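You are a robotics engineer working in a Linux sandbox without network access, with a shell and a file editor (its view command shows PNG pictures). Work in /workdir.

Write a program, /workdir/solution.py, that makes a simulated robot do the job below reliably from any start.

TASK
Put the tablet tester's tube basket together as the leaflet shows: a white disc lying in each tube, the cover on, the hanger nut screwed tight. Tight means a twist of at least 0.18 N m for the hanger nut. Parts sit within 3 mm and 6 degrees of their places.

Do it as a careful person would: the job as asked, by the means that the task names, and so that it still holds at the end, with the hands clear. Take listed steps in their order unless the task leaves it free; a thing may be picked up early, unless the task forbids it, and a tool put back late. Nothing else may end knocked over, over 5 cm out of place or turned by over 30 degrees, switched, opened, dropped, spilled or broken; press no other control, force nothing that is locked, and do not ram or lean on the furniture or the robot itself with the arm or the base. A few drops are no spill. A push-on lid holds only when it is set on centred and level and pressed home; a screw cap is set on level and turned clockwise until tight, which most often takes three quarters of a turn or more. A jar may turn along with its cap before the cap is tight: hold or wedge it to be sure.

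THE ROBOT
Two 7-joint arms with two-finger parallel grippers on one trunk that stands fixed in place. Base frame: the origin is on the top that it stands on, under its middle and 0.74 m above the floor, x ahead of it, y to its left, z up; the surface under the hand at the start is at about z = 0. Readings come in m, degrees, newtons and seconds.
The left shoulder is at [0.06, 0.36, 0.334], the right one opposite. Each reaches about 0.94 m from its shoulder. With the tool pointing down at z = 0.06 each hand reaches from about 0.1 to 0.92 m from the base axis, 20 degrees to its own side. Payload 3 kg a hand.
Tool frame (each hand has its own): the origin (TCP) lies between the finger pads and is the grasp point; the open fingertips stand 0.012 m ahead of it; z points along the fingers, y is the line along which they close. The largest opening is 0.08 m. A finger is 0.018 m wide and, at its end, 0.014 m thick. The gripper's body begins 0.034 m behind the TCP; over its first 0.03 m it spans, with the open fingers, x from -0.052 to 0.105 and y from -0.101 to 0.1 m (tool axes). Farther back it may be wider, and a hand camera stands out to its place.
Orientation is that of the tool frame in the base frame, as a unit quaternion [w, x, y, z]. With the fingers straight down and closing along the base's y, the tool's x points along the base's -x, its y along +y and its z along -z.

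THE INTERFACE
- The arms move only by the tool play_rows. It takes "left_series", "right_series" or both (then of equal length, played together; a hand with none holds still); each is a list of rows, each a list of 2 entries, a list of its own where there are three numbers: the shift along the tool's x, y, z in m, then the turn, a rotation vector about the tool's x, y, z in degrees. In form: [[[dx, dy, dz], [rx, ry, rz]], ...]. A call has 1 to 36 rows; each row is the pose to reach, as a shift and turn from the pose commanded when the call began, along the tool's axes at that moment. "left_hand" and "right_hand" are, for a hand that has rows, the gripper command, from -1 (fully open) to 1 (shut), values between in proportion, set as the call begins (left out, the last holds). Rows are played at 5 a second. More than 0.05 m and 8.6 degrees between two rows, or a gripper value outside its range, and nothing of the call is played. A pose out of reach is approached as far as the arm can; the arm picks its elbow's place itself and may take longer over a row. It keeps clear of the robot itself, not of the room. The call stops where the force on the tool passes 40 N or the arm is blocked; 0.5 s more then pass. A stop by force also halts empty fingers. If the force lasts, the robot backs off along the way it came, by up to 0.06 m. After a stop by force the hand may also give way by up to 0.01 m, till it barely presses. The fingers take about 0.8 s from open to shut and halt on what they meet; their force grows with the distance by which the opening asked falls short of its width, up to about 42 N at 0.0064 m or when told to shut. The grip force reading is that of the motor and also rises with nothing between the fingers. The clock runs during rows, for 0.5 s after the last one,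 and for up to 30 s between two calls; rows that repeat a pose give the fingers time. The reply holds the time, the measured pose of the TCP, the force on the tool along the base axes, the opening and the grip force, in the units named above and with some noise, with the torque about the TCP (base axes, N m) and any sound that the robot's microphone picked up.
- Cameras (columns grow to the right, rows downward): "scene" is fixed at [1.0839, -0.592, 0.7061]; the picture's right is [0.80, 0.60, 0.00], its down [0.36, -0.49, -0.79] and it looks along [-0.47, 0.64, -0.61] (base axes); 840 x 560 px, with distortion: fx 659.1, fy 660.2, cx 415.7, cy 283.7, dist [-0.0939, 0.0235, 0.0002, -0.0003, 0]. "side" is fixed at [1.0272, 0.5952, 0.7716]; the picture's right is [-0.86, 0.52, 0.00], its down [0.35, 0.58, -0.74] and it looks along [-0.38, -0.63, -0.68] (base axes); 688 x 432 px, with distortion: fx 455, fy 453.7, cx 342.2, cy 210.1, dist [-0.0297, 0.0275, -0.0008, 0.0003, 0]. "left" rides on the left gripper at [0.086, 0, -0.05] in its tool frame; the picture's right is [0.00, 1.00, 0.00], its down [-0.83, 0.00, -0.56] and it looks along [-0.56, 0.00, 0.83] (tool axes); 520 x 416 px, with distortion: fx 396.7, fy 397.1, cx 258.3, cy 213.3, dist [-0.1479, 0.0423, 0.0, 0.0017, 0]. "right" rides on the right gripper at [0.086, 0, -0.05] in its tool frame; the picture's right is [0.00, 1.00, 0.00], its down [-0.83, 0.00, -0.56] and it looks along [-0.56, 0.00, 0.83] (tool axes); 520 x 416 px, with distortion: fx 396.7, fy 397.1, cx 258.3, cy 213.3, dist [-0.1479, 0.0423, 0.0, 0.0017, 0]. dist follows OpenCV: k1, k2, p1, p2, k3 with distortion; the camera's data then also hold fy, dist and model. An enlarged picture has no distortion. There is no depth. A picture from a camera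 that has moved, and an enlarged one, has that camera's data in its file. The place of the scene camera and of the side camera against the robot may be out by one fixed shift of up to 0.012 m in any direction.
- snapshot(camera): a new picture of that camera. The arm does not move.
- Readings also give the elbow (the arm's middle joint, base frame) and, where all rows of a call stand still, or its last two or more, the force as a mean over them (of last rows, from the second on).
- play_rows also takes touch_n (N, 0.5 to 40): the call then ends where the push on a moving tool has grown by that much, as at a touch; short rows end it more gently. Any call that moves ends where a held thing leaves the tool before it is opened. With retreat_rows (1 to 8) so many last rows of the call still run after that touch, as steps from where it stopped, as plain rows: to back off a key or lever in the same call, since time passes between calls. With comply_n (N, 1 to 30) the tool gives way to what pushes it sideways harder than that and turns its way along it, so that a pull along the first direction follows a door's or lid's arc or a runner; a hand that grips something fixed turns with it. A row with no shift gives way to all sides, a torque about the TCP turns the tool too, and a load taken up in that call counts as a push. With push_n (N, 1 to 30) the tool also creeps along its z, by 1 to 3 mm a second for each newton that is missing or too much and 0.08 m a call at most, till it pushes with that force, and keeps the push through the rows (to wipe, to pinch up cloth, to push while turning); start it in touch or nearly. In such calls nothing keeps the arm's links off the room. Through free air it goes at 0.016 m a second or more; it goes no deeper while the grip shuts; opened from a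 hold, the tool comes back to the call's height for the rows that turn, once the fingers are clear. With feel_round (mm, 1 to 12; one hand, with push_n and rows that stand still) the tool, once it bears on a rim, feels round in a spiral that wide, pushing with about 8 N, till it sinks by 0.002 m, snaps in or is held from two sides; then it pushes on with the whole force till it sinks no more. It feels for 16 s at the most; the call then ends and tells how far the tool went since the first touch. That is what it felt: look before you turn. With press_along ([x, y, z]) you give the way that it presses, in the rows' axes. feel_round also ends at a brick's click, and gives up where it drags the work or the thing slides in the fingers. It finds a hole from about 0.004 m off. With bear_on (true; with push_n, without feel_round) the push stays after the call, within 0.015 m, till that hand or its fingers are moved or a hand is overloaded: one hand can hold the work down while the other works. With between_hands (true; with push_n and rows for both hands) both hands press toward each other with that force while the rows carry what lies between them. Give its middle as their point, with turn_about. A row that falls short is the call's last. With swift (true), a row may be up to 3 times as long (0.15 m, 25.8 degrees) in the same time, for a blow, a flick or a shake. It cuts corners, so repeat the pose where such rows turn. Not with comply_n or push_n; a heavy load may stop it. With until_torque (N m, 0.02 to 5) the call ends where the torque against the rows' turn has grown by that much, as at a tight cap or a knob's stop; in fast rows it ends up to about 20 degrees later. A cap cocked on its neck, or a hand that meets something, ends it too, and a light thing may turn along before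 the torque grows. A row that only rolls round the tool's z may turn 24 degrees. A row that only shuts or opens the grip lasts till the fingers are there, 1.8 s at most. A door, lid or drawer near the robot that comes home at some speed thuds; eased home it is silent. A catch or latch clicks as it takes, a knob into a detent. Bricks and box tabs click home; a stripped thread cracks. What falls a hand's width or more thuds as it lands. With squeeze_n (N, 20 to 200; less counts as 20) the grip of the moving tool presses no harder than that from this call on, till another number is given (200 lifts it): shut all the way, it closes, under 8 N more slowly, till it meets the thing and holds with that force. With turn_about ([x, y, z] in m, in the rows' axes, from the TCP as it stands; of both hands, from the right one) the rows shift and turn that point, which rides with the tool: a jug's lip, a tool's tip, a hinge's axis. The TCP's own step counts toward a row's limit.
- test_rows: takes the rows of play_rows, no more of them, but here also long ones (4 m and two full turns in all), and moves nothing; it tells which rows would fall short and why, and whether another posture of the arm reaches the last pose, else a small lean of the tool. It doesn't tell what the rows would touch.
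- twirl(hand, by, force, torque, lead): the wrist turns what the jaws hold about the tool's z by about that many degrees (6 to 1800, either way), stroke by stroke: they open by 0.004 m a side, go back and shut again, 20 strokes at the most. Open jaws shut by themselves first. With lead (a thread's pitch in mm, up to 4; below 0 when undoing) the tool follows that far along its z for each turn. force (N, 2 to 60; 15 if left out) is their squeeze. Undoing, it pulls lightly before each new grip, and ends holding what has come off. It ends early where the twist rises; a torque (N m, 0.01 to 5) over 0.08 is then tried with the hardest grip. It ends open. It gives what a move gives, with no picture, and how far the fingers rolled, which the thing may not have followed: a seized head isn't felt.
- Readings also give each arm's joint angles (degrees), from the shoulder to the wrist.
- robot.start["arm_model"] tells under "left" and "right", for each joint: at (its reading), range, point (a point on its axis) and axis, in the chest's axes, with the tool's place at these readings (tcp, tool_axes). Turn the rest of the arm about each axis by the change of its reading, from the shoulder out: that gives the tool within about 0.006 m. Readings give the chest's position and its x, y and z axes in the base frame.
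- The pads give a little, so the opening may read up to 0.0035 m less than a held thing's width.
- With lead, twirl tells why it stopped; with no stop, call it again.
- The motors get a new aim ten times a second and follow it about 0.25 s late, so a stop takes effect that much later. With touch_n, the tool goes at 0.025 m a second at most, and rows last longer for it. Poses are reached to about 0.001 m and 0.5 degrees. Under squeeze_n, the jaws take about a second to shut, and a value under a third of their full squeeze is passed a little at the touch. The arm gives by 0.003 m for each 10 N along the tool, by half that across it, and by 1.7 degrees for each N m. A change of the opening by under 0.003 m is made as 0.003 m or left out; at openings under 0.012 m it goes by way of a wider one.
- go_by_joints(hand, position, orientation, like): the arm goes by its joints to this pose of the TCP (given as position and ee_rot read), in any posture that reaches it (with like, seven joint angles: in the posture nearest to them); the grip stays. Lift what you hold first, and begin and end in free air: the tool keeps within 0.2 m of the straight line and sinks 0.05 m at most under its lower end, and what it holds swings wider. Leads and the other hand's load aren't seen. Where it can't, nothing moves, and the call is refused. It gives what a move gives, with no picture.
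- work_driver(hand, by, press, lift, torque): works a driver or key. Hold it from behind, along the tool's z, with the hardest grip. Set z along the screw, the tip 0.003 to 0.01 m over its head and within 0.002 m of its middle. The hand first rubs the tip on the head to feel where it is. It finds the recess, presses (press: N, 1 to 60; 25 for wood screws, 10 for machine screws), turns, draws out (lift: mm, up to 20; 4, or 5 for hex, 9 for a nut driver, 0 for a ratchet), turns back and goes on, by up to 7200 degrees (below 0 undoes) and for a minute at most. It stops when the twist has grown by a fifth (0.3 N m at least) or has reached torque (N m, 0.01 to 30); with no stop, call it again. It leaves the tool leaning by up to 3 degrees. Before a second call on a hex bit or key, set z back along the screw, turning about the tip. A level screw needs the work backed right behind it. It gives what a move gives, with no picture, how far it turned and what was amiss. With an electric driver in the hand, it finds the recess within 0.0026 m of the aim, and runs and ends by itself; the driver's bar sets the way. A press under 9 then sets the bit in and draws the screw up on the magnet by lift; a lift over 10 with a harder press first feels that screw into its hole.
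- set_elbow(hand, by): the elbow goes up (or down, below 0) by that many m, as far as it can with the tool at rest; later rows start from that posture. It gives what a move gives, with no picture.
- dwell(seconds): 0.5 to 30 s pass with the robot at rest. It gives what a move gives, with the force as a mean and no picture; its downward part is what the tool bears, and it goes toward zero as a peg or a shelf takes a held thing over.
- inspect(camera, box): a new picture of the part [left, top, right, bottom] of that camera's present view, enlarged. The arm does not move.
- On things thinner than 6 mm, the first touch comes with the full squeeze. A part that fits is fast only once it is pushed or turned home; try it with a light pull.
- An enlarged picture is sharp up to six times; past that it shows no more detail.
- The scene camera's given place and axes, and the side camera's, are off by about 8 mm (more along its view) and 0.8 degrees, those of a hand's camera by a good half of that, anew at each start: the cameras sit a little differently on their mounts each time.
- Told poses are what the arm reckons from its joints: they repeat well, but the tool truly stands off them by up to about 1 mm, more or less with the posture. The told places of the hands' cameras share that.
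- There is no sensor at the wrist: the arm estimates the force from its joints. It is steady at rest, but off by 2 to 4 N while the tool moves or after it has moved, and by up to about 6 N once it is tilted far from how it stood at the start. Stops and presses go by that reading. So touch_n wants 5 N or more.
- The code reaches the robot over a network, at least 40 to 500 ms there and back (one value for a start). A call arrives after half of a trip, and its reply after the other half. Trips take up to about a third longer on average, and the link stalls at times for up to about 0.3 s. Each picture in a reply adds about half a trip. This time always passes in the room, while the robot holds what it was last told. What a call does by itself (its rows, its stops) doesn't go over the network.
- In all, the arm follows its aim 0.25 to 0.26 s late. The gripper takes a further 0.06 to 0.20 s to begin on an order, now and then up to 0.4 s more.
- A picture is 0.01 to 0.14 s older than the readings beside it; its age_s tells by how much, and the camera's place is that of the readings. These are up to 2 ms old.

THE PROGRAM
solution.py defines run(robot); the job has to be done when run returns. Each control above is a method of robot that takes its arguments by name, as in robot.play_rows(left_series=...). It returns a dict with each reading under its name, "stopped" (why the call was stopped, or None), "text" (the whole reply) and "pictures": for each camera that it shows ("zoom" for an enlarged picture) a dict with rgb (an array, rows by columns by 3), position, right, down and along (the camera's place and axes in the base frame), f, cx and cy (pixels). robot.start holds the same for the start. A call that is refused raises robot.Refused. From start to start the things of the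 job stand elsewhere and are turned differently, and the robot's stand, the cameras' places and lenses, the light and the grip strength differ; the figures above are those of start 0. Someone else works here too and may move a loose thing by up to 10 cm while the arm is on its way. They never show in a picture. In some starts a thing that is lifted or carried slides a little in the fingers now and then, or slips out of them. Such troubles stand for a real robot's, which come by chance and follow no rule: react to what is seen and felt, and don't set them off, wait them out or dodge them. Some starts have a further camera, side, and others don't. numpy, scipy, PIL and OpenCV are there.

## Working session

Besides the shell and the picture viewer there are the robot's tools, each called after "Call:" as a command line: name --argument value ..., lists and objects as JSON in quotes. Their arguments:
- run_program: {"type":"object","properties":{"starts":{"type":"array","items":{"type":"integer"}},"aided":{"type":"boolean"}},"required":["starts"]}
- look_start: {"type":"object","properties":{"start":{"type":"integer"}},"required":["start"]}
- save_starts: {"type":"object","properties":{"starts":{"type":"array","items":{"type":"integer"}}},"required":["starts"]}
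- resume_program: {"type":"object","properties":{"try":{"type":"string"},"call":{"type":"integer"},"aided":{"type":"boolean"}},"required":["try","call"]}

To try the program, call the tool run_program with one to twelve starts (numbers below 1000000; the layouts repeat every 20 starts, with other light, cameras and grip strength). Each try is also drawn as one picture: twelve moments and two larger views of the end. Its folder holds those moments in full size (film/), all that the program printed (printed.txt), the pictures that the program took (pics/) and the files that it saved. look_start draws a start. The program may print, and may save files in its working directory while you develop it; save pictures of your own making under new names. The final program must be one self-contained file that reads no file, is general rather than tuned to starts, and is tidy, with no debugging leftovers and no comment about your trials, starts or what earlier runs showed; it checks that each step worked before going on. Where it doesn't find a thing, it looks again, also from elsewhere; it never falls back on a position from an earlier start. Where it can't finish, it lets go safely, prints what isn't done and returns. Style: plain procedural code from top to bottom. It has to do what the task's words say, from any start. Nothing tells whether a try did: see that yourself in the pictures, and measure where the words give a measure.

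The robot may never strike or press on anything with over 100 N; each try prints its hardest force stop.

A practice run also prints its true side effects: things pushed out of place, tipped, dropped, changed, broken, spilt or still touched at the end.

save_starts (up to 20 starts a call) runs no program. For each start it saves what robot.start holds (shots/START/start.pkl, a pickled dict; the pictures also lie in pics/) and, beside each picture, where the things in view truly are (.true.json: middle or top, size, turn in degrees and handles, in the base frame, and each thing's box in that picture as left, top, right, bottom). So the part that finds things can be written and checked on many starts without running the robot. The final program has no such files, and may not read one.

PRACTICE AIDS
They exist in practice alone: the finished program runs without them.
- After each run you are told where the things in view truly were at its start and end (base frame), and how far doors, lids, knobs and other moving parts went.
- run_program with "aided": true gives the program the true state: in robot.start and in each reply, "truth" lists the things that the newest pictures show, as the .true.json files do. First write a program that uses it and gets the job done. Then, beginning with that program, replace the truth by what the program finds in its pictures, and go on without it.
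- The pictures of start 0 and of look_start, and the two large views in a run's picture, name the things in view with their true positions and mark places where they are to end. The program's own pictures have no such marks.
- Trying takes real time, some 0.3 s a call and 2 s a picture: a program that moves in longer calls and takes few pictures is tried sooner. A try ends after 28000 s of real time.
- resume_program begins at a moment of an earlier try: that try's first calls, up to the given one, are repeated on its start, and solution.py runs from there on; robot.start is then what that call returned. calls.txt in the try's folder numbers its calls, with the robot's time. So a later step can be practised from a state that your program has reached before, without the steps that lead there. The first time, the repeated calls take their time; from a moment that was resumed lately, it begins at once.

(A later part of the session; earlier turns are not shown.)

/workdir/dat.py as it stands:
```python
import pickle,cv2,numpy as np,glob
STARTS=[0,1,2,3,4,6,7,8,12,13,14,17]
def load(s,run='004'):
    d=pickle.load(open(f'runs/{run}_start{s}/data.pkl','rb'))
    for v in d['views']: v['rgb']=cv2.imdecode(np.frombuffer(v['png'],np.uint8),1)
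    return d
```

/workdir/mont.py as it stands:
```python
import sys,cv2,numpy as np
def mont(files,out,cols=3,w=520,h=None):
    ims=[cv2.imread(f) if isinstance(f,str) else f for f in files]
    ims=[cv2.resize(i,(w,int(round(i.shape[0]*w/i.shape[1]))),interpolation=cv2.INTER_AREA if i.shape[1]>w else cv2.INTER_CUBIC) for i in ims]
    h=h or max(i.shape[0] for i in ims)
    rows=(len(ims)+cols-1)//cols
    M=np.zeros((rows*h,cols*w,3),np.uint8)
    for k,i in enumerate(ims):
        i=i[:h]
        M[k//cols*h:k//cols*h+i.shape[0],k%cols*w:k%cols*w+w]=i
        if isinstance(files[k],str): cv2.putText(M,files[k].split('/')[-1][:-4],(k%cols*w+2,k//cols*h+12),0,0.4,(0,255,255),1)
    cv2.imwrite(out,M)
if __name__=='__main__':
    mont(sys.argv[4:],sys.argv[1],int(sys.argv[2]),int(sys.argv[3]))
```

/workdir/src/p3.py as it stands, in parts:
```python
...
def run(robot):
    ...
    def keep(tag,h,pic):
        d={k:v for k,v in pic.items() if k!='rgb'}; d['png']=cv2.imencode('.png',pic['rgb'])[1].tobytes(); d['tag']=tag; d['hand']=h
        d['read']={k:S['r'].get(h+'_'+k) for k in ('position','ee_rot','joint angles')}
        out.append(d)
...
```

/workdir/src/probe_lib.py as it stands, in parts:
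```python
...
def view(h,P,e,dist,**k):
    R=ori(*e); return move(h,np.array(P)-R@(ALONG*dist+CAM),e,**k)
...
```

View /workdir/v/a.png

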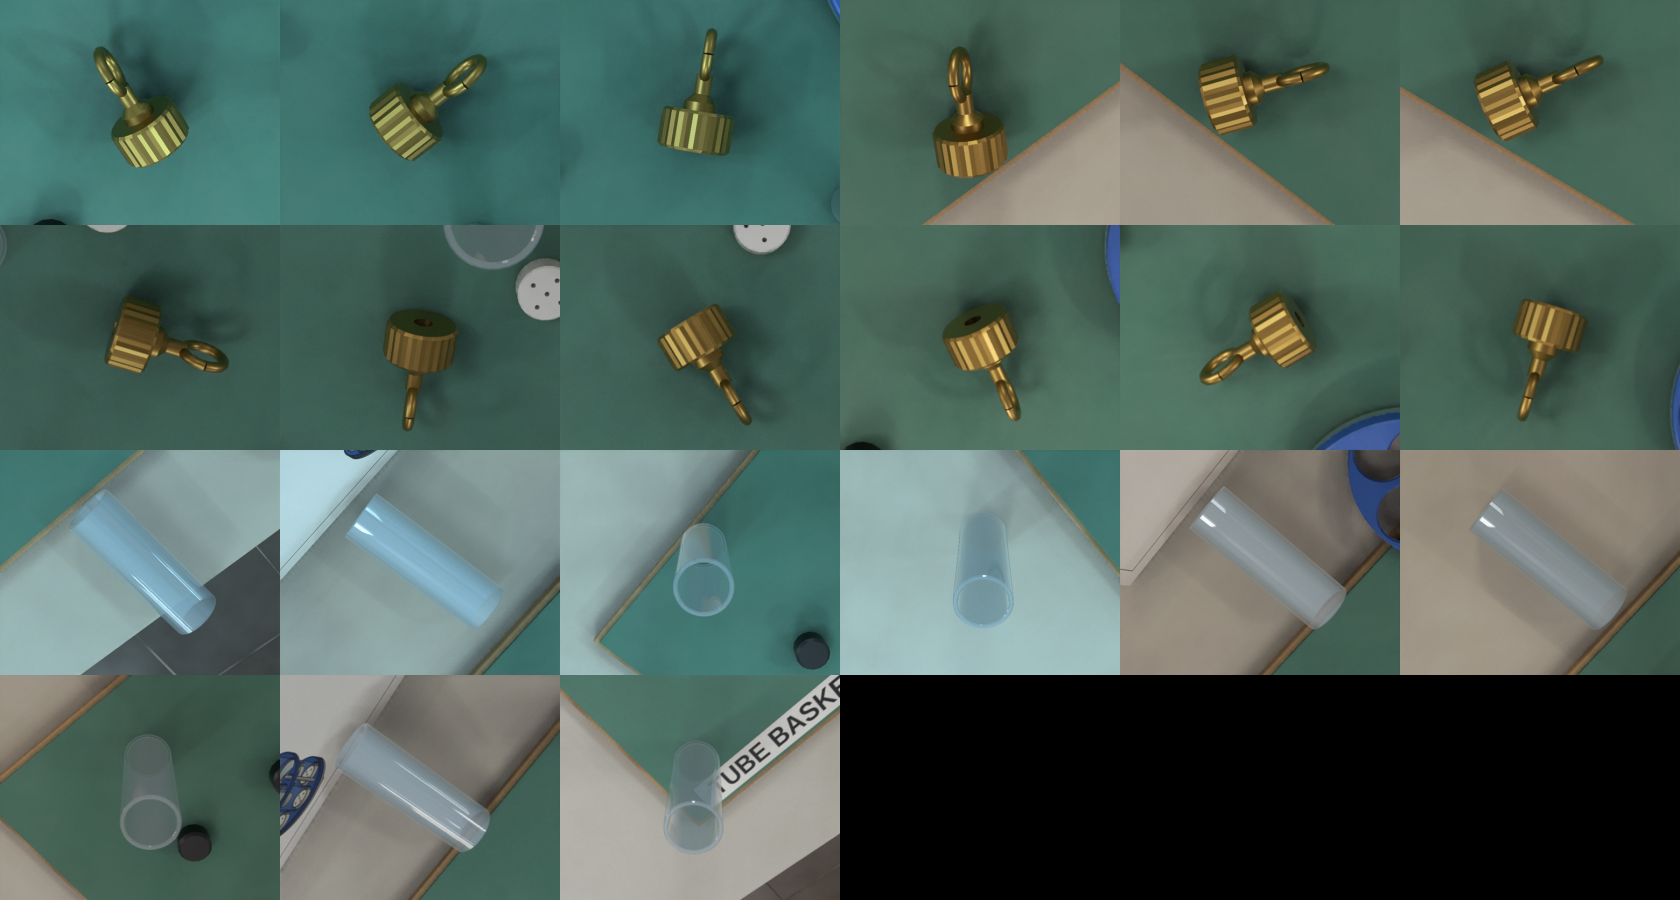

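View /workdir/v/b.png

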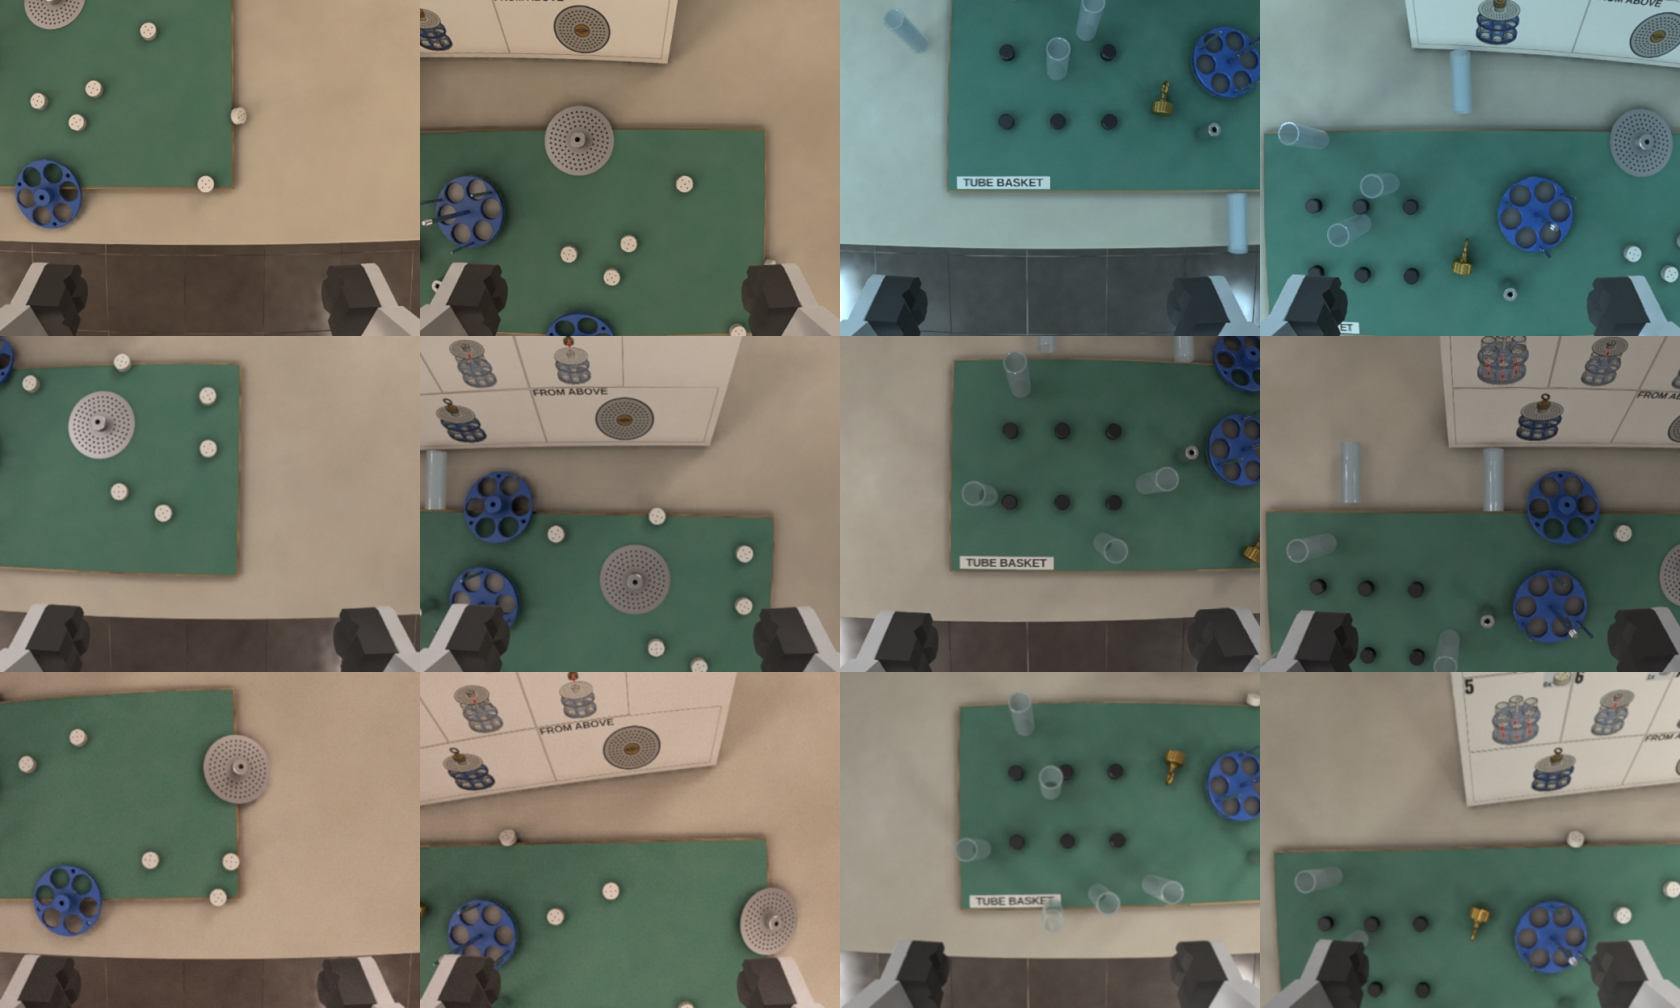

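```bash
cd /workdir; cat > src/00_head.py <<'EOF'
"""Put the disintegration tube basket together: spacer, guide plate, six tubes, six discs, cover, hanger nut.

The hand cameras survey the table and are calibrated on the basket's base. Every part is measured by fitting the
edges of its model to enlarged pictures, once where it lies and once more in the fingers. Parts that lie or lean are
first stood upright on the mat. Lengths are in metres and angles in degrees unless a name says otherwise.
"""
import cv2
import numpy as np
from scipy import ndimage
from scipy.spatial.transform import Rotation

MM = 0.001
UP = np.array([0.0, 0.0, 1.0])
HANDS = ("left", "right")
SIDE = {"left": 1.0, "right": -1.0}
S = {}  # all that is known during one run


class Trouble(Exception):
    """A step went wrong in a way that a fresh look and another attempt may mend."""


# ---------------------------------------------------------------- geometry

def unit(v):
    v = np.asarray(v, float)
    return v / np.maximum(np.linalg.norm(v, axis=-1, keepdims=True), 1e-12)


def norm(v):
    return float(np.linalg.norm(v))


def heading(degrees):
    a = np.radians(degrees)
    return np.stack([np.cos(a), np.sin(a), 0.0 * a], axis=-1)


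def bearing(v):
    return float(np.degrees(np.arctan2(v[1], v[0])))


def wrap(degrees, period=360.0):
    return (degrees + period / 2) % period - period / 2


def angle_between(a, b):
    return float(np.degrees(np.arccos(np.clip(unit(a) @ unit(b), -1.0, 1.0))))


def turn(axis, degrees):
    return Rotation.from_rotvec(unit(axis) * np.radians(degrees)).as_matrix()


def swing(a, b):
    """The smallest rotation that takes direction a to direction b."""
    axis = np.cross(unit(a), unit(b))
    if norm(axis) < 1e-9:
        axis = np.cross(a, [0.6, 0.8, 0.0])
    return turn(axis, angle_between(a, b))


def frame(position, rotation=None):
    T = np.eye(4)
    T[:3, 3] = position
    if rotation is not None:
        T[:3, :3] = rotation
    return T


def invert(T):
    return frame(-T[:3, :3].T @ T[:3, 3], T[:3, :3].T)


def carry(T, points):
    return np.asarray(points, float) @ T[:3, :3].T + T[:3, 3]


def shifted(T, shift):
    return frame(T[:3, 3] + shift, T[:3, :3])


def nudged(T, step):
    """T shifted by step[:3] and turned about its own origin by the rotation vector step[3:] (radians)."""
    return frame(T[:3, 3] + step[:3], Rotation.from_rotvec(step[3:]).as_matrix() @ T[:3, :3])


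def difference(T, T0):
    """The step that nudges T0 to T."""
    return np.r_[T[:3, 3] - T0[:3, 3], Rotation.from_matrix(T[:3, :3] @ T0[:3, :3].T).as_rotvec()]


def tilt_of(T):
    return angle_between(T[:3, 2], UP)
EOF
cat > src/10_models.py <<'EOF'


# ---------------------------------------------------------------- the parts

MAT_TOP = 9.0 * MM
RING = 31.0 * MM * heading(60.0 * np.arange(6))          # the tubes' places round the post
RODS = 41.0 * MM * heading(30.0 + 120.0 * np.arange(3))
AXIS = np.zeros((1, 3))


def circles(centres, z, r, rule):
    """Circular edges, given in mm. The rule tells from where the edge shows: see edge_shows."""
    return [(c[0], c[1], z * MM, r * MM, rule) for c in centres]


def pillars(centres, z0, z1, r):
    return [(c[0], c[1], z0 * MM, z1 * MM, r * MM) for c in centres]


def solid(centres, z0, z1, r, holes=(), hole_r=0.0):
    return [(c[0], c[1], z0 * MM, z1 * MM, r * MM, holes, hole_r * MM) for c in centres]


# Each model stands on z = 0 of its own frame: circular edges, pillars whose sides show, and solids that hide edges.
MODELS = {
    "base": dict(
        circles=circles(RING, 10.2, 13.5, "near lip") + circles(RING, 5.0, 13.5, "far foot")
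        + circles(AXIS, 10.2, 47.0, "far top") + circles(AXIS, 108.0, 2.0, "top") + circles(RODS, 70.0, 0.8, "top"),
        pillars=pillars(AXIS, 20.0, 106.0, 3.0) + pillars(RODS, 20.0, 64.0, 2.0),
        solids=solid(AXIS, 5.0, 10.0, 46.5, RING, 13.8) + solid(AXIS, 10.0, 108.0, 2.8) + solid(RODS, 10.0, 68.0, 1.8),
        height=108.0 * MM, radius=47.0 * MM),
    "plate": dict(
        circles=circles(RING, 5.0, 13.5, "near lip") + circles(RING, 0.0, 13.5, "far foot")
        + circles(AXIS, 5.5, 47.0, "far top") + circles(AXIS, 0.0, 47.0, "near foot")
        + circles(AXIS, 20.0, 9.0, "top") + circles(AXIS, 19.0, 3.4, "near lip") + circles(RODS, 5.0, 2.4, "near lip"),
        pillars=pillars(AXIS, 7.0, 19.0, 9.0),
        solids=solid(AXIS, 0.0, 5.0, 46.5, RING, 13.8) + solid(AXIS, 6.0, 19.5, 8.7, AXIS, 4.5),
        height=20.0 * MM, radius=47.0 * MM),
    "cover": dict(
        circles=circles(AXIS, 1.5, 45.0, "top") + circles(AXIS, 14.0, 8.0, "far top") + circles(AXIS, 14.5, 3.3, "top"),
        pillars=pillars(AXIS, 3.0, 13.0, 8.0),
        solids=solid(AXIS, 2.0, 14.0, 7.7, AXIS, 4.0),
        height=14.5 * MM, radius=45.0 * MM),
    "spacer": dict(
        circles=circles(AXIS, 35.7, 8.0, "top") + circles(AXIS, 35.0, 3.4, "near lip") + circles(AXIS, 0.0, 8.0, "near foot"),
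        pillars=pillars(AXIS, 1.0, 35.0, 8.0), solids=[], height=36.0 * MM, radius=8.0 * MM),
    "tube": dict(
        circles=circles(AXIS, 77.5, 13.0, "always") + circles(AXIS, 77.5, 11.0, "top")
        + circles(AXIS, 0.0, 13.0, "always") + circles(AXIS, 0.0, 11.0, "underside"),
        pillars=pillars(AXIS, 2.0, 75.5, 13.0), solids=[], height=77.5 * MM, radius=13.0 * MM),
    "disc": dict(
        circles=circles(AXIS, 9.2, 10.35, "top rim") + circles(AXIS, 0.3, 10.35, "foot rim"),
        pillars=pillars(AXIS, 1.0, 8.5, 10.35), solids=[], height=9.5 * MM, radius=10.35 * MM),
    "nut": dict(
        circles=circles(AXIS, 12.0, 12.0, "top rim") + circles(AXIS, 0.0, 12.0, "foot rim"),
        pillars=pillars(AXIS, 1.0, 11.0, 12.0) + pillars(AXIS, 18.0, 24.0, 2.5),
        solids=solid(AXIS, 0.5, 11.5, 11.3) + solid(AXIS, 12.0, 40.0, 2.3), height=42.0 * MM, radius=12.0 * MM),
}
EOF
cat > src/20_fit.py <<'EOF'


# ---------------------------------------------------------------- pictures

def make_view(hand, picture, tool, opening):
    """A picture with the told pose of its camera, the told pose of the tool and the fingers' opening."""
    u, _, vt = np.linalg.svd(np.c_[picture["right"], picture["down"], picture["along"]])
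    return dict(hand=hand, rgb=picture["rgb"], told=frame(picture["position"], u @ vt), tool=tool, opening=opening,
                focal=np.array([picture["f"], picture.get("fy", picture["f"])]),
                centre=np.array([picture["cx"], picture["cy"]]), dist=np.array(picture.get("dist", np.zeros(5))))


def camera_of(view):
    return view["told"] @ S["mount error"][view["hand"]]


def project(view, points, camera=None):
    """Pixels and depths of points given in the base frame."""
    camera = camera_of(view) if camera is None else camera
    local = (points - camera[:3, 3]) @ camera[:3, :3]
    depth = np.maximum(local[..., 2], 1e-3)
    x, y = local[..., 0] / depth, local[..., 1] / depth
    k1, k2, p1, p2, _ = view["dist"]
    r2 = np.minimum(x * x + y * y, 1.5)
    gain = 1 + k1 * r2 + k2 * r2 * r2
    bent = np.stack([x * gain + 2 * p1 * x * y + p2 * (r2 + 2 * x * x),
                     y * gain + p1 * (r2 + 2 * y * y) + 2 * p2 * x * y], axis=-1)
    return bent * view["focal"] + view["centre"], depth


def in_picture(view, pixels, margin=2):
    rows, columns = view["rgb"].shape[:2]
    return ((pixels[..., 0] > margin) & (pixels[..., 0] < columns - 1 - margin)
            & (pixels[..., 1] > margin) & (pixels[..., 1] < rows - 1 - margin))


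def sample(image, pixels):
    """The image's values at the pixels, whatever the shape of their array."""
    flat = pixels.reshape(-1, 2).astype(np.float32)
    count = len(flat)
    flat = np.concatenate([flat, np.zeros((-count % 512, 2), np.float32)]).reshape(-1, 512, 2)
    values = cv2.remap(image, flat, None, cv2.INTER_LINEAR, borderMode=cv2.BORDER_REPLICATE)
    return values.reshape((-1,) + image.shape[2:])[:count].reshape(pixels.shape[:-1] + image.shape[2:])


def colours_of(view):
    """The picture without its colour cast, scaled so that the bare table comes out near 1 in each channel."""
    return view["rgb"].astype(np.float32) / S["white"][view["hand"]].astype(np.float32)


def edge_image(view, blur):
    """Brightness and two colour differences, the latter stressed since they ignore shadows."""
    mix = np.array([[0.33, 0.34, 0.33], [1.0, -1.0, 0.0], [-0.5, -0.5, 1.0]], np.float32)
    return cv2.GaussianBlur(cv2.transform(colours_of(view), mix), (0, 0), blur)


def behind_fingers(view, points):
    """Which points the fingers hide, or nearly hide, from the camera."""
    to_tool = invert(view["tool"])
    eye, ends = carry(to_tool, camera_of(view)[:3, 3]), carry(to_tool, points)
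    way = ends - eye
    way[np.abs(way) < 1e-9] = 1e-9
    hidden = np.zeros(len(points), bool)
    for side in (-1.0, 1.0):
        sides = np.sort(side * (view["opening"] / 2 + np.array([-1.0, 22.0]) * MM))
        a = (np.array([-10.5 * MM, sides[0], -40.0 * MM]) - eye) / way
        b = (np.array([10.5 * MM, sides[1], 12.0 * MM]) - eye) / way
        enter, leave = np.minimum(a, b).max(axis=1), np.maximum(a, b).min(axis=1)
        hidden |= (enter < leave) & (enter < 1.01) & (leave > 0)
    return hidden


# ---------------------------------------------------------------- fitting models to edges

def edge_shows(rule, rise, facing):
    """Whether a circular edge shows, from the view's parts along the axis (rise) and the outward radius (facing)."""
    above, below, near, far = rise > 0.08, rise < -0.08, facing > 0.04, facing < -0.04
    return {"always": rise > -2, "top": above, "underside": below, "top rim": above | near, "foot rim": below | near,
            "far top": above & (facing < 0.04), "near foot": above & near,
            "near lip": above & (facing > -0.02), "far foot": above & far}[rule]


def hidden_by(solids, points, eye):
    """Which points lie behind one of the solids, all given in one part's frame."""
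    way = eye - points
    way[np.abs(way[:, 2]) < 1e-9, 2] = 1e-9
    start = 0.7 * MM / np.linalg.norm(way, axis=1)
    hidden = np.zeros(len(points), bool)
    for x, y, z0, z1, r, holes, hole_r in solids:
        a, b = (z0 - points[:, 2]) / way[:, 2], (z1 - points[:, 2]) / way[:, 2]
        enter, leave = np.maximum(np.minimum(a, b), start), np.minimum(np.maximum(a, b), 1.0)
        flat = points[:, :2] - [x, y]
        nearest = -(flat * way[:, :2]).sum(axis=1) / np.maximum((way[:, :2] ** 2).sum(axis=1), 1e-12)
        for t in (enter, leave, np.minimum(np.maximum(nearest, enter), leave)):
            spot = flat + t[:, None] * way[:, :2]
            inside = (enter < leave) & ((spot ** 2).sum(axis=1) < r * r)
            for hole in holes:
                inside &= ((spot - hole[:2]) ** 2).sum(axis=1) > hole_r ** 2
            hidden |= inside
    return hidden


def outline(model, eye, spacing):
    """Points, tangents and numbers of the edges that show from the eye, all in the part's frame."""
    points, tangents, numbers = [np.zeros((0, 3))], [np.zeros((0, 3))], [np.zeros(0, int)]
    for number, (x, y, z, r, rule) in enumerate(model["circles"]):
        count = int(np.clip(2 * np.pi * r / spacing, 10, 90))
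        outward = heading(360.0 * (np.arange(count) + 0.3) / count)
        spots = outward * r + [x, y, z]
        sight = unit(eye - spots)
        shows = edge_shows(rule, sight[:, 2], (sight * outward).sum(axis=1))
        points.append(spots[shows])
        tangents.append(np.c_[-outward[shows, 1], outward[shows, 0], outward[shows, 2]])
        numbers.append(np.full(shows.sum(), number))
    for number, (x, y, z0, z1, r) in enumerate(model["pillars"], len(model["circles"])):
        distance = np.hypot(eye[0] - x, eye[1] - y)
        slant = distance / norm(eye - [x, y, z1])
        if distance < 1.5 * r:
            continue
        count = int(np.clip((z1 - z0) * slant / spacing, 1, 40))
        heights = z0 + (z1 - z0) * (np.arange(count) + 0.5) / count
        for side in (-1, 1):
            spot = r * heading(bearing(eye - [x, y, 0]) + side * np.degrees(np.arccos(r / distance))) + [x, y, 0]
            points.append(spot + heights[:, None] * UP)
            tangents.append(np.tile(side * UP, (count, 1)))
            numbers.append(np.full(count, number))
    points, tangents, numbers = np.concatenate(points), np.concatenate(tangents), np.concatenate(numbers)
    shows = ~hidden_by(model["solids"], points, eye)
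    return points[shows], tangents[shows], numbers[shows]


def edges_in_view(model, pose, view, spacing, screens=()):
    """The outline's points that the picture can show, and their tangents, in the part's frame."""
    eye = camera_of(view)[:3, 3]
    points, tangents, numbers = outline(model, carry(invert(pose), eye), spacing)
    places = carry(pose, points)
    shows = in_picture(view, project(view, places)[0], 4) & ~behind_fingers(view, places)
    for solids, screen_pose in list(screens) + view.get("screens", []):
        to_screen = invert(screen_pose)
        shows &= ~hidden_by(solids, carry(to_screen, places), carry(to_screen, eye))
    return points[shows], tangents[shows], numbers[shows]


def find_edges(view, image, places, tangents, reach):
    """Search across each edge point. Gives the offset of the picture's edge (m, across the line of sight), the
    direction of that offset in the base frame, and the edge's contrast."""
    camera = camera_of(view)
    pixels, depth = project(view, places, camera)
    along = unit(project(view, places + 1e-4 * tangents, camera)[0] - pixels)
    across = np.c_[along[:, 1], -along[:, 0]]
    slope = np.stack([((project(view, places + 1e-4 * axis, camera)[0] - pixels) * across).sum(axis=1) / 1e-4
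                      for axis in np.eye(3)], axis=1)
    scale = np.linalg.norm(slope, axis=1)
    span = max(reach * float(np.median(scale)), 1.5)
    step = max(0.5, span / 12)
    offsets = step * np.arange(-int(span / step) - 2, int(span / step) + 3)
    grid = (pixels[:, None, None] + offsets[None, :, None, None] * across[:, None, None]
            + np.array([-1.5, 0.0, 1.5])[None, None, :, None] * along[:, None, None])
    profile = sample(image, grid).mean(axis=2)
    contrast = np.linalg.norm(profile[:, 2:] - profile[:, :-2], axis=2) / (2 * step)
    offsets = offsets[1:-1]
    peak = (contrast[:, 1:-1] >= contrast[:, :-2]) & (contrast[:, 1:-1] >= contrast[:, 2:])
    merit = peak * np.sqrt(contrast[:, 1:-1]) * np.exp(-0.7 * (offsets[1:-1] / span) ** 2)
    best, rows = merit.argmax(axis=1) + 1, np.arange(len(places))
    a, b, c = contrast[rows, best - 1], contrast[rows, best], contrast[rows, best + 1]
    found = offsets[best] + step * np.clip(0.5 * (a - c) / np.minimum(a - 2 * b + c, -1e-9), -1, 1)
    return found / scale, slope / scale[:, None], b * peak[rows, best - 1]


def edge_rows(model, pose, view, reach, screens=()):
    """One view's say on a pose: offsets, how each changes with a nudge of the part, weights and edge numbers."""
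    pixel = norm(camera_of(view)[:3, 3] - pose[:3, 3]) / view["focal"][0]
    points, tangents, numbers = edges_in_view(model, pose, view, max(1.2 * MM, 3 * pixel), screens)
    if len(points) < 6:
        return np.zeros(0), np.zeros((0, 6)), np.zeros(0), numbers[:0]
    blur = round(float(np.clip(0.25 * reach / pixel, 0.9, 2.5)) * 2) / 2
    if view.get("blur") != blur:
        view["blur"], view["edges"] = blur, edge_image(view, blur)
    places = carry(pose, points)
    offset, direction, contrast = find_edges(view, view["edges"], places, tangents @ pose[:3, :3].T, reach)
    weight = contrast ** 2 / (contrast ** 2 + (0.012 / blur ** 0.5) ** 2)
    return offset, np.c_[direction, np.cross(places - pose[:3, 3], direction)], weight, numbers


def stiffness(xy=1.0, z=1.0, tilt=1000.0, spin=1000.0):
    """The inverse variances of a pose that is expected to within these metres and degrees."""
    return np.diag(1.0 / np.array([xy, xy, z, np.radians(tilt), np.radians(tilt), np.radians(spin)]) ** 2)


def fit(model, pose, views, reach, prior, screens=(), finest=0.35 * MM):
    """Fit the model's edges to the views, starting from a pose that is right to within reach.
    Gives the pose and the share of its edges that the pictures bear out."""
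    start, support = pose, 0.0
    reaches = [reach]
    while reaches[-1] > finest:
        reaches.append(max(finest, reaches[-1] * 0.6))
    for reach in [reach] + reaches + [reaches[-1]]:
        found = [edge_rows(model, pose, view, reach, screens) for view in views]
        offset, change, weight = (np.concatenate([rows[k] for rows in found]) for k in range(3))
        if len(offset) < 8:
            return pose, 0.0
        step, spread = np.zeros(6), max(0.45 * reach, 0.12 * MM)
        for width in (2.0, 1.0, 0.7, 0.7):
            miss = offset - change @ step
            w = weight / (1 + (miss / (width * spread)) ** 2) ** 2 / (3 * spread) ** 2
            step = np.linalg.solve(change.T @ (w[:, None] * change) + prior,
                                   change.T @ (w * offset) - prior @ difference(pose, start))
        support = float(np.mean(weight * (np.abs(offset - change @ step) < 0.75 * reach)))
        pose = nudged(pose, step)
    return pose, support
EOF
cat > vis.py <<'EOF'
import pickle,cv2,numpy as np,glob
from mont import mont
G={}
def lib(*names):
    src=''.join(open(f).read() for f in sorted(glob.glob('src/[0-9]*.py')) if not names or f[4:6] in names)
    exec(compile(src,'lib','exec'),G); return G
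from dat import *
from scipy.spatial.transform import Rotation
def views_of(s,run='004'):
    d=load(s,run); S=G['S']; S['mount error']={h:np.eye(4) for h in ('left','right')}; V=[]
    for v in d['views']:
        q=v['read']['ee_rot']; T=G['frame'](v['read']['position'],Rotation.from_quat(q[1:]+q[:1]).as_matrix())
        w=G['make_view'](v['hand'],v,T,0.08); w['tag']=v['tag']; V.append(w)
    S['white']={}
    for h in ('left','right'):
        px=np.concatenate([w['rgb'][:300].reshape(-1,3) for w in V if w['hand']==h and w['tag']=='survey']).astype(float)
        l=px.sum(1); S['white'][h]=np.median(px[l>np.percentile(l,70)],axis=0)
    return V,d['truth']
def draw(model,pose,view,scale=2,img=None,col=(0,0,255),screens=()):
    im=cv2.resize(view['rgb'][...,::-1].copy(),None,fx=scale,fy=scale,interpolation=cv2.INTER_CUBIC) if img is None else img
    p,t,n=G['edges_in_view'](model,pose,view,0.001,screens)
    for u in G['project'](view,G['carry'](pose,p))[0]:
        cv2.circle(im,tuple(int(round(a)) for a in (u+0.5)*scale-0.5),1,col,-1)
    return im
def rectify(view,pose,z,half,res=0.0001):
    n=int(half/res); g=np.arange(-n,n+1)*res; X,Y=np.meshgrid(g,-g)
    P=G['carry'](pose,np.stack([X,Y,0*X+z],-1)); px=G['project'](view,P)[0].astype(np.float32)
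    return cv2.remap(view['rgb'][...,::-1].copy(),px,None,cv2.INTER_CUBIC)
EOF
cat > t1.py <<'EOF'
from vis import *
globals().update(lib())
V,T=views_of(4)
b=[t for t in T if t['name']=='basket base'][0]
ims=[]
pose=frame(b['centre'][:2]+[0.009],turn(UP,b['yaw']))
for v in [v for v in V if v['tag']=='base'][1:3]:
    p=pose
    m=dict(MODELS['base']); m['circles']=m['circles'][:13]; m['pillars']=[]
    p,s=fit(m,p,[v],8*MM,stiffness(0.01,0.005,0.5,3)); print(difference(p,pose).round(4),s)
    ims.append(draw(MODELS['base'],p,v))
mont(ims,'v/a.png',2,800)
EOF
python3 t1.py
```

```text
[-0.0029  0.0006  0.0009  0.0022  0.0047  0.0033] 0.5002284646034241
[-0.0021  0.0015  0.0024 -0.0005 -0.0011 -0.0014] 0.49336692690849304
```

View /workdir/v/a.png

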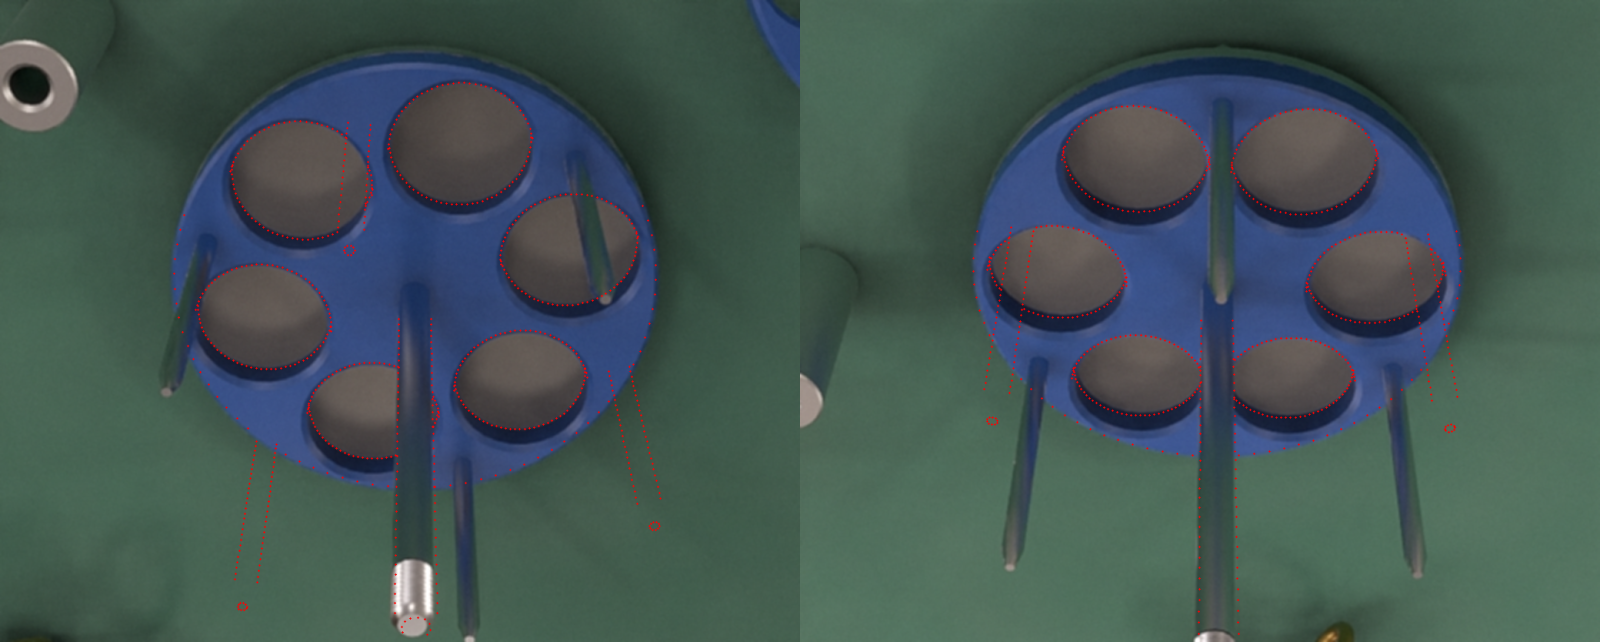

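```bash
cd /workdir; sed -i 's/heading(30.0 + 120.0/heading(90.0 + 120.0/' src/10_models.py
cat > src/30_calib.py <<'EOF'


def fit_mount(model, pose, views, reach, prior):
    """Find how the camera truly sits on its mount, from views of one part from several sides.
    Each view may be shifted a little on its own, as the told poses of the arm are not exact."""
    hand, count = views[0]["hand"], len(views)
    start, shifts, support = pose, np.zeros((count, 3)), 0.0
    for reach in [max(0.35 * MM, reach * 0.6 ** k) for k in (0, 0, 1, 2, 3, 4, 5, 6, 7, 8)]:
        changes, offsets, weights = [], [], []
        for k, view in enumerate(views):
            seen = shifted(pose, shifts[k])
            offset, change, weight, _ = edge_rows(model, seen, view, reach)
            camera = camera_of(view)
            lever = change[:, 3:] + np.cross(seen[:3, 3] - camera[:3, 3], change[:, :3])
            own = np.zeros((len(offset), 3 * count))
            own[:, 3 * k:3 * k + 3] = change[:, :3]
            told = view["told"][:3, :3]
            changes.append(np.c_[change, -change[:, :3] @ told, -lever @ told, own])
            offsets.append(offset)
            weights.append(weight)
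        change, offset, weight = np.concatenate(changes), np.concatenate(offsets), np.concatenate(weights)
        belief = np.diag(np.r_[np.diag(prior), np.diag(stiffness(5 * MM, 5 * MM, 0.6, 0.6)),
                               np.full(3 * count, (0.25 * MM) ** -2)])
        drift = np.r_[difference(pose, start), difference(S["mount error"][hand], np.eye(4)), shifts.ravel()]
        step, spread = np.zeros(len(drift)), max(0.45 * reach, 0.12 * MM)
        for width in (2.0, 1.0, 0.7, 0.7):
            miss = offset - change @ step
            w = weight / (1 + (miss / (width * spread)) ** 2) ** 2 / (3 * spread) ** 2
            step = np.linalg.solve(change.T @ (w[:, None] * change) + belief, change.T @ (w * offset) - belief @ drift)
        support = float(np.mean(weight * (np.abs(offset - change @ step) < 0.75 * reach)))
        pose, shifts = nudged(pose, step[:6]), shifts + step[12:].reshape(-1, 3)
        S["mount error"][hand] = nudged(S["mount error"][hand], step[6:12])
    return pose, support, shifts
EOF
cat > dims.py <<'EOF'
from vis import *
globals().update(lib())
def dims_fit(name,cases,fixed=(),reach=0.6*MM,its=4,free_prior=None):
    """cases: list of (S-state, pose, views). groups = primitives with the same z,r,rule & ring radius"""
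    m=MODELS[name]
    prims=[('c',i) for i in range(len(m['circles']))]+[('p',i) for i in range(len(m['pillars']))]
    def key(p):
        c=m['circles'][p[1]] if p[0]=='c' else m['pillars'][p[1]]
        return (p[0],round(np.hypot(c[0],c[1]),5))+tuple(c[2:])
    keys=[]; 
    for p in prims:
        if key(p) not in keys: keys.append(key(p))
    grp=np.array([keys.index(key(p)) for p in prims]); K=len(keys); tot=np.zeros(3*K)
    poses=[c[1] for c in cases]
    for it in range(its):
        H=np.eye(3*K)/(1*MM)**2; g=np.zeros(3*K); cnt=np.zeros(K); wsum=np.zeros(K); rs=np.zeros(K)
        for f in fixed: H[f,f]+=1e14
        for ci,(st,_,views,prior) in enumerate(cases):
            S.update(st); pose,s=fit(m,poses[ci],views,reach,prior); poses[ci]=pose
            A=[];O=[];W=[];N=[]
            for v in views:
                pixel = norm(camera_of(v)[:3, 3] - pose[:3, 3]) / v["focal"][0]
                pts,_,num=edges_in_view(m,pose,v,max(1.2*MM,3*pixel))
                off,ch,w,num=edge_rows(m,pose,v,reach)
                if len(off)==0: continue
                d=ch[:,:3]@pose[:3,:3]; C=np.array([(m['circles'][p[1]] if p[0]=='c' else m['pillars'][p[1]])[:2] for p in prims])[num]
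                B=np.zeros((len(off),3*K)); r=np.arange(len(off)); gi=grp[num]
                B[r,3*gi]=d[:,2]*(num<len(m['circles'])); B[r,3*gi+1]=(unit(pts[:,:2]-C)*d[:,:2]).sum(1); B[r,3*gi+2]=(unit(C)*d[:,:2]).sum(1)
                A.append(np.c_[ch,B]);O.append(off);W.append(w);N.append(gi)
            A=np.concatenate(A);O=np.concatenate(O);W0=np.concatenate(W);N=np.concatenate(N)
            W=W0/(1+(O/(reach*0.5))**2)**2/(0.3*MM)**2
            HH=A.T@(W[:,None]*A); gg=A.T@(W*O); HH[:6,:6]+=prior
            X=np.linalg.solve(HH[:6,:6],np.c_[HH[:6,6:],gg[:6]])
            H+=HH[6:,6:]-HH[6:,:6]@X[:,:-1]; g+=gg[6:]-HH[6:,:6]@X[:,-1]
            np.add.at(cnt,N,1); np.add.at(wsum,N,W0); np.add.at(rs,N,np.abs(O)*W0)
        st=np.linalg.solve(H,g); tot+=st
        for pi,p in enumerate(prims):
            dz,dr,dR=st[3*grp[pi]:3*grp[pi]+3]
            L=m['circles'] if p[0]=='c' else m['pillars']; c=list(L[p[1]]); u=unit(c[:2]); c[0]+=u[0]*dR; c[1]+=u[1]*dR
            if p[0]=='c': c[2]+=dz; c[3]+=dr
            else: c[4]+=dr
            L[p[1]]=tuple(c)
    for k in range(K):
        p=prims[list(grp).index(k)]; c=(m['circles'] if p[0]=='c' else m['pillars'])[p[1]]
        print(name,k,p[0],'ring %.2f'%(np.hypot(c[0],c[1])*1000),[round(float(a)*1000,2) if not isinstance(a,str) else a for a in c[2:]],'n',int(cnt[k]),'w %.2f'%(wsum[k]/max(cnt[k],1)),'res %.2f'%(rs[k]/max(wsum[k],1e-9)*1000))
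    return poses
def calibrated(s,verbose=False):
    V,T=views_of(s); b=[t for t in T if t['name']=='basket base'][0]; out={}
    for h in HANDS:
        vs=[v for v in V if v['tag']=='base' and v['hand']==h]
        p0=frame(b['centre'][:2]+[0.009],turn(UP,b['yaw']))
        p,sup,sh=fit_mount(MODELS['base'],p0,vs,8*MM,stiffness(0.01,0.005,0.15,3)); out[h]=p
        if verbose: print(s,h,'sup %.2f'%sup,'pose',(difference(p,p0)*[1e3,1e3,1e3,57.3,57.3,57.3]).round(2),'mount',(difference(S['mount error'][h],np.eye(4))*[1e3,1e3,1e3,57.3,57.3,57.3]).round(2),'shift %.2f'%(np.abs(sh).max()*1e3))
    return V,T,out
if __name__=='__main__':
    cases=[]
    for s in STARTS[:8]:
        V,T,P=calibrated(s)
        for h in HANDS:
            for v in V:
                if v['tag']=='base' and v['hand']==h: cases.append(({'white':dict(S['white']),'mount error':dict(S['mount error'])},P[h],[v],stiffness(0.001,0.001,0.2,1)))
    dims_fit('base',cases,fixed=[3*1],reach=2*MM,its=2)
    dims_fit('base',cases,fixed=[3*1],reach=0.7*MM)
    for s in STARTS[:6]: calibrated(s,True)
EOF
time python3 dims.py
```

```text
base 0 c ring 30.90 [11.11, 13.19, 'near lip'] n 14731 w 0.99 res 0.06
base 1 c ring 30.97 [5.0, 13.56, 'far foot'] n 16212 w 0.98 res 0.25
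base 2 c ring 0.00 [11.74, 46.75, 'far top'] n 4618 w 0.99 res 0.07
base 3 c ring 0.00 [107.31, 2.22, 'top'] n 449 w 0.94 res 0.56
base 4 c ring 40.68 [70.66, 0.75, 'top'] n 2010 w 0.38 res 0.63
base 5 p ring 0.00 [20.0, 106.0, 2.94] n 5150 w 0.95 res 0.15
base 6 p ring 40.79 [20.0, 64.0, 1.85] n 7287 w 0.96 res 0.18
base 0 c ring 30.91 [10.79, 13.15, 'near lip'] n 14546 w 0.99 res 0.04
base 1 c ring 30.94 [5.0, 13.38, 'far foot'] n 16082 w 0.95 res 0.11
base 2 c ring 0.00 [11.32, 46.86, 'far top'] n 4627 w 0.99 res 0.05
base 3 c ring 0.00 [107.65, 2.33, 'top'] n 506 w 0.66 res 0.17
base 4 c ring 40.69 [70.81, 0.68, 'top'] n 2010 w 0.26 res 0.21
base 5 p ring 0.00 [20.0, 106.0, 2.95] n 5151 w 0.94 res 0.09
base 6 p ring 40.90 [20.0, 64.0, 1.92] n 8663 w 0.94 res 0.10
0 left sup 0.87 pose [-0.19  0.92  1.13 -0.03  0.05  0.15] mount [ 0.99 -4.05  3.26 -0.23  0.04  0.19] shift 0.07
0 right sup 0.86 pose [-0.5   0.59  1.18 -0.02  0.06  0.09] mount [ 1.09  3.36  6.03 -0.32  0.29  0.23] shift 0.06
1 left sup 0.85 pose [ 0.33 -0.65  1.11 -0.11 -0.04  0.16] mount [ 1.42  1.44 -1.37 -0.09  0.02 -0.05] shift 0.15
1 right sup 0.87 pose [ 1.53  0.34  1.01 -0.04 -0.09  0.21] mount [ 1.25 -1.77  2.06 -0.36 -0.29  0.02] shift 0.19
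2 left sup 0.87 pose [-0.35 -0.11 -0.03 -0.04  0.03 -0.39] mount [ 2.03 -1.25  3.92 -0.04  0.06 -0.01] shift 0.27
2 right sup 0.87 pose [ 0.02 -0.79  0.7  -0.05  0.04 -0.49] mount [ 1.93 -2.5   2.71 -0.14 -0.1   0.42] shift 0.04
3 left sup 0.87 pose [ 0.23 -0.8  -0.03 -0.05 -0.09 -0.46] mount [0.72 4.42 6.33 0.22 0.08 0.25] shift 0.32
3 right sup 0.88 pose [-0.11  0.17  1.19 -0.02 -0.02 -0.02] mount [ 1.21 -7.78  1.51  0.16 -0.2   0.04] shift 0.20
4 left sup 0.85 pose [-0.75 -0.68  1.35 -0.05  0.03  0.18] mount [-0.13  1.4   2.86  0.08 -0.45 -0.3 ] shift 0.23
4 right sup 0.85 pose [-1.3  -0.82  0.66 -0.05  0.06  0.17] mount [-5.13  0.81  5.46 -0.13  0.34  0.34] shift 0.19
6 left sup 0.89 pose [-1.03 -1.16  0.67  0.03 -0.   -0.26] mount [-2.29 -5.51  4.59  0.23 -0.25 -0.22] shift 0.14
6 right sup 0.87 pose [-0.5  -1.41  0.83  0.   -0.01 -0.27] mount [ 0.82 -2.2   2.9  -0.09  0.49  0.02] shift 0.18
real	0m23.889s
user	0m31.447s
sys	0m0.352s
```

```bash
cd /workdir; cat > t2.py <<'EOF'
from dims import *
import copy
m=MODELS['base']
m['circles']=circles(RING, 10.8, 13.2, "near lip") + circles(RING, 5.0, 13.3, "far foot")+ circles(AXIS, 11.3, 46.9, "far top") + circles(AXIS, 107.6, 2.3, "top") + circles(RODS, 70.0, 0.7, "top")
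for sc in (0.99,1.0,1.01):
  mm=dict(m); mm['circles']=[(c[0]*sc,c[1]*sc,c[2]*sc,c[3]*sc,c[4]) for c in m['circles']]; mm['pillars']=[tuple(np.array(c)*sc) for c in m['pillars']]
  R=[]
  for s in STARTS[:8]:
    V,T=views_of(s); b=[t for t in T if t['name']=='basket base'][0]
    for h in HANDS:
        p0=frame(b['centre'][:2]+[0.009],turn(UP,b['yaw']))
        vs=[v for v in V if v['hand']==h and (v['tag']=='base' or v['tag']=='survey' and in_picture(v,project(v,p0[:3,3])[0],40))]
        p,sup,sh=fit_mount(mm,p0,vs,8*MM,stiffness(0.01,0.005,0.15,3))
        R.append([sup,np.sqrt((sh**2).mean())*1e3,p[2,3]*1e3,S['mount error'][h][2,3]*1e3])
  print(sc,np.mean(R,0).round(3),np.std(R,0).round(3))
V,T,P=calibrated(0)
vs=[v for v in V if v['tag']=='base' and v['hand']=='right']
im=draw(m,P['right'],vs[1],4); im2=draw(m,P['right'],vs[2],4)
mont([im[300:1660,400:1700],im2[300:1660,400:1700]],'v/a.png',2,800)
EOF
python3 t2.py
```

```text
0.99 [ 0.768  0.09  10.348  3.816] [0.05  0.028 0.543 3.502]
1.0 [ 0.785  0.077 10.093  1.116] [0.043 0.026 0.546 3.589]
1.01 [ 0.767  0.093  9.6   -1.418] [0.056 0.022 0.636 3.641]
```

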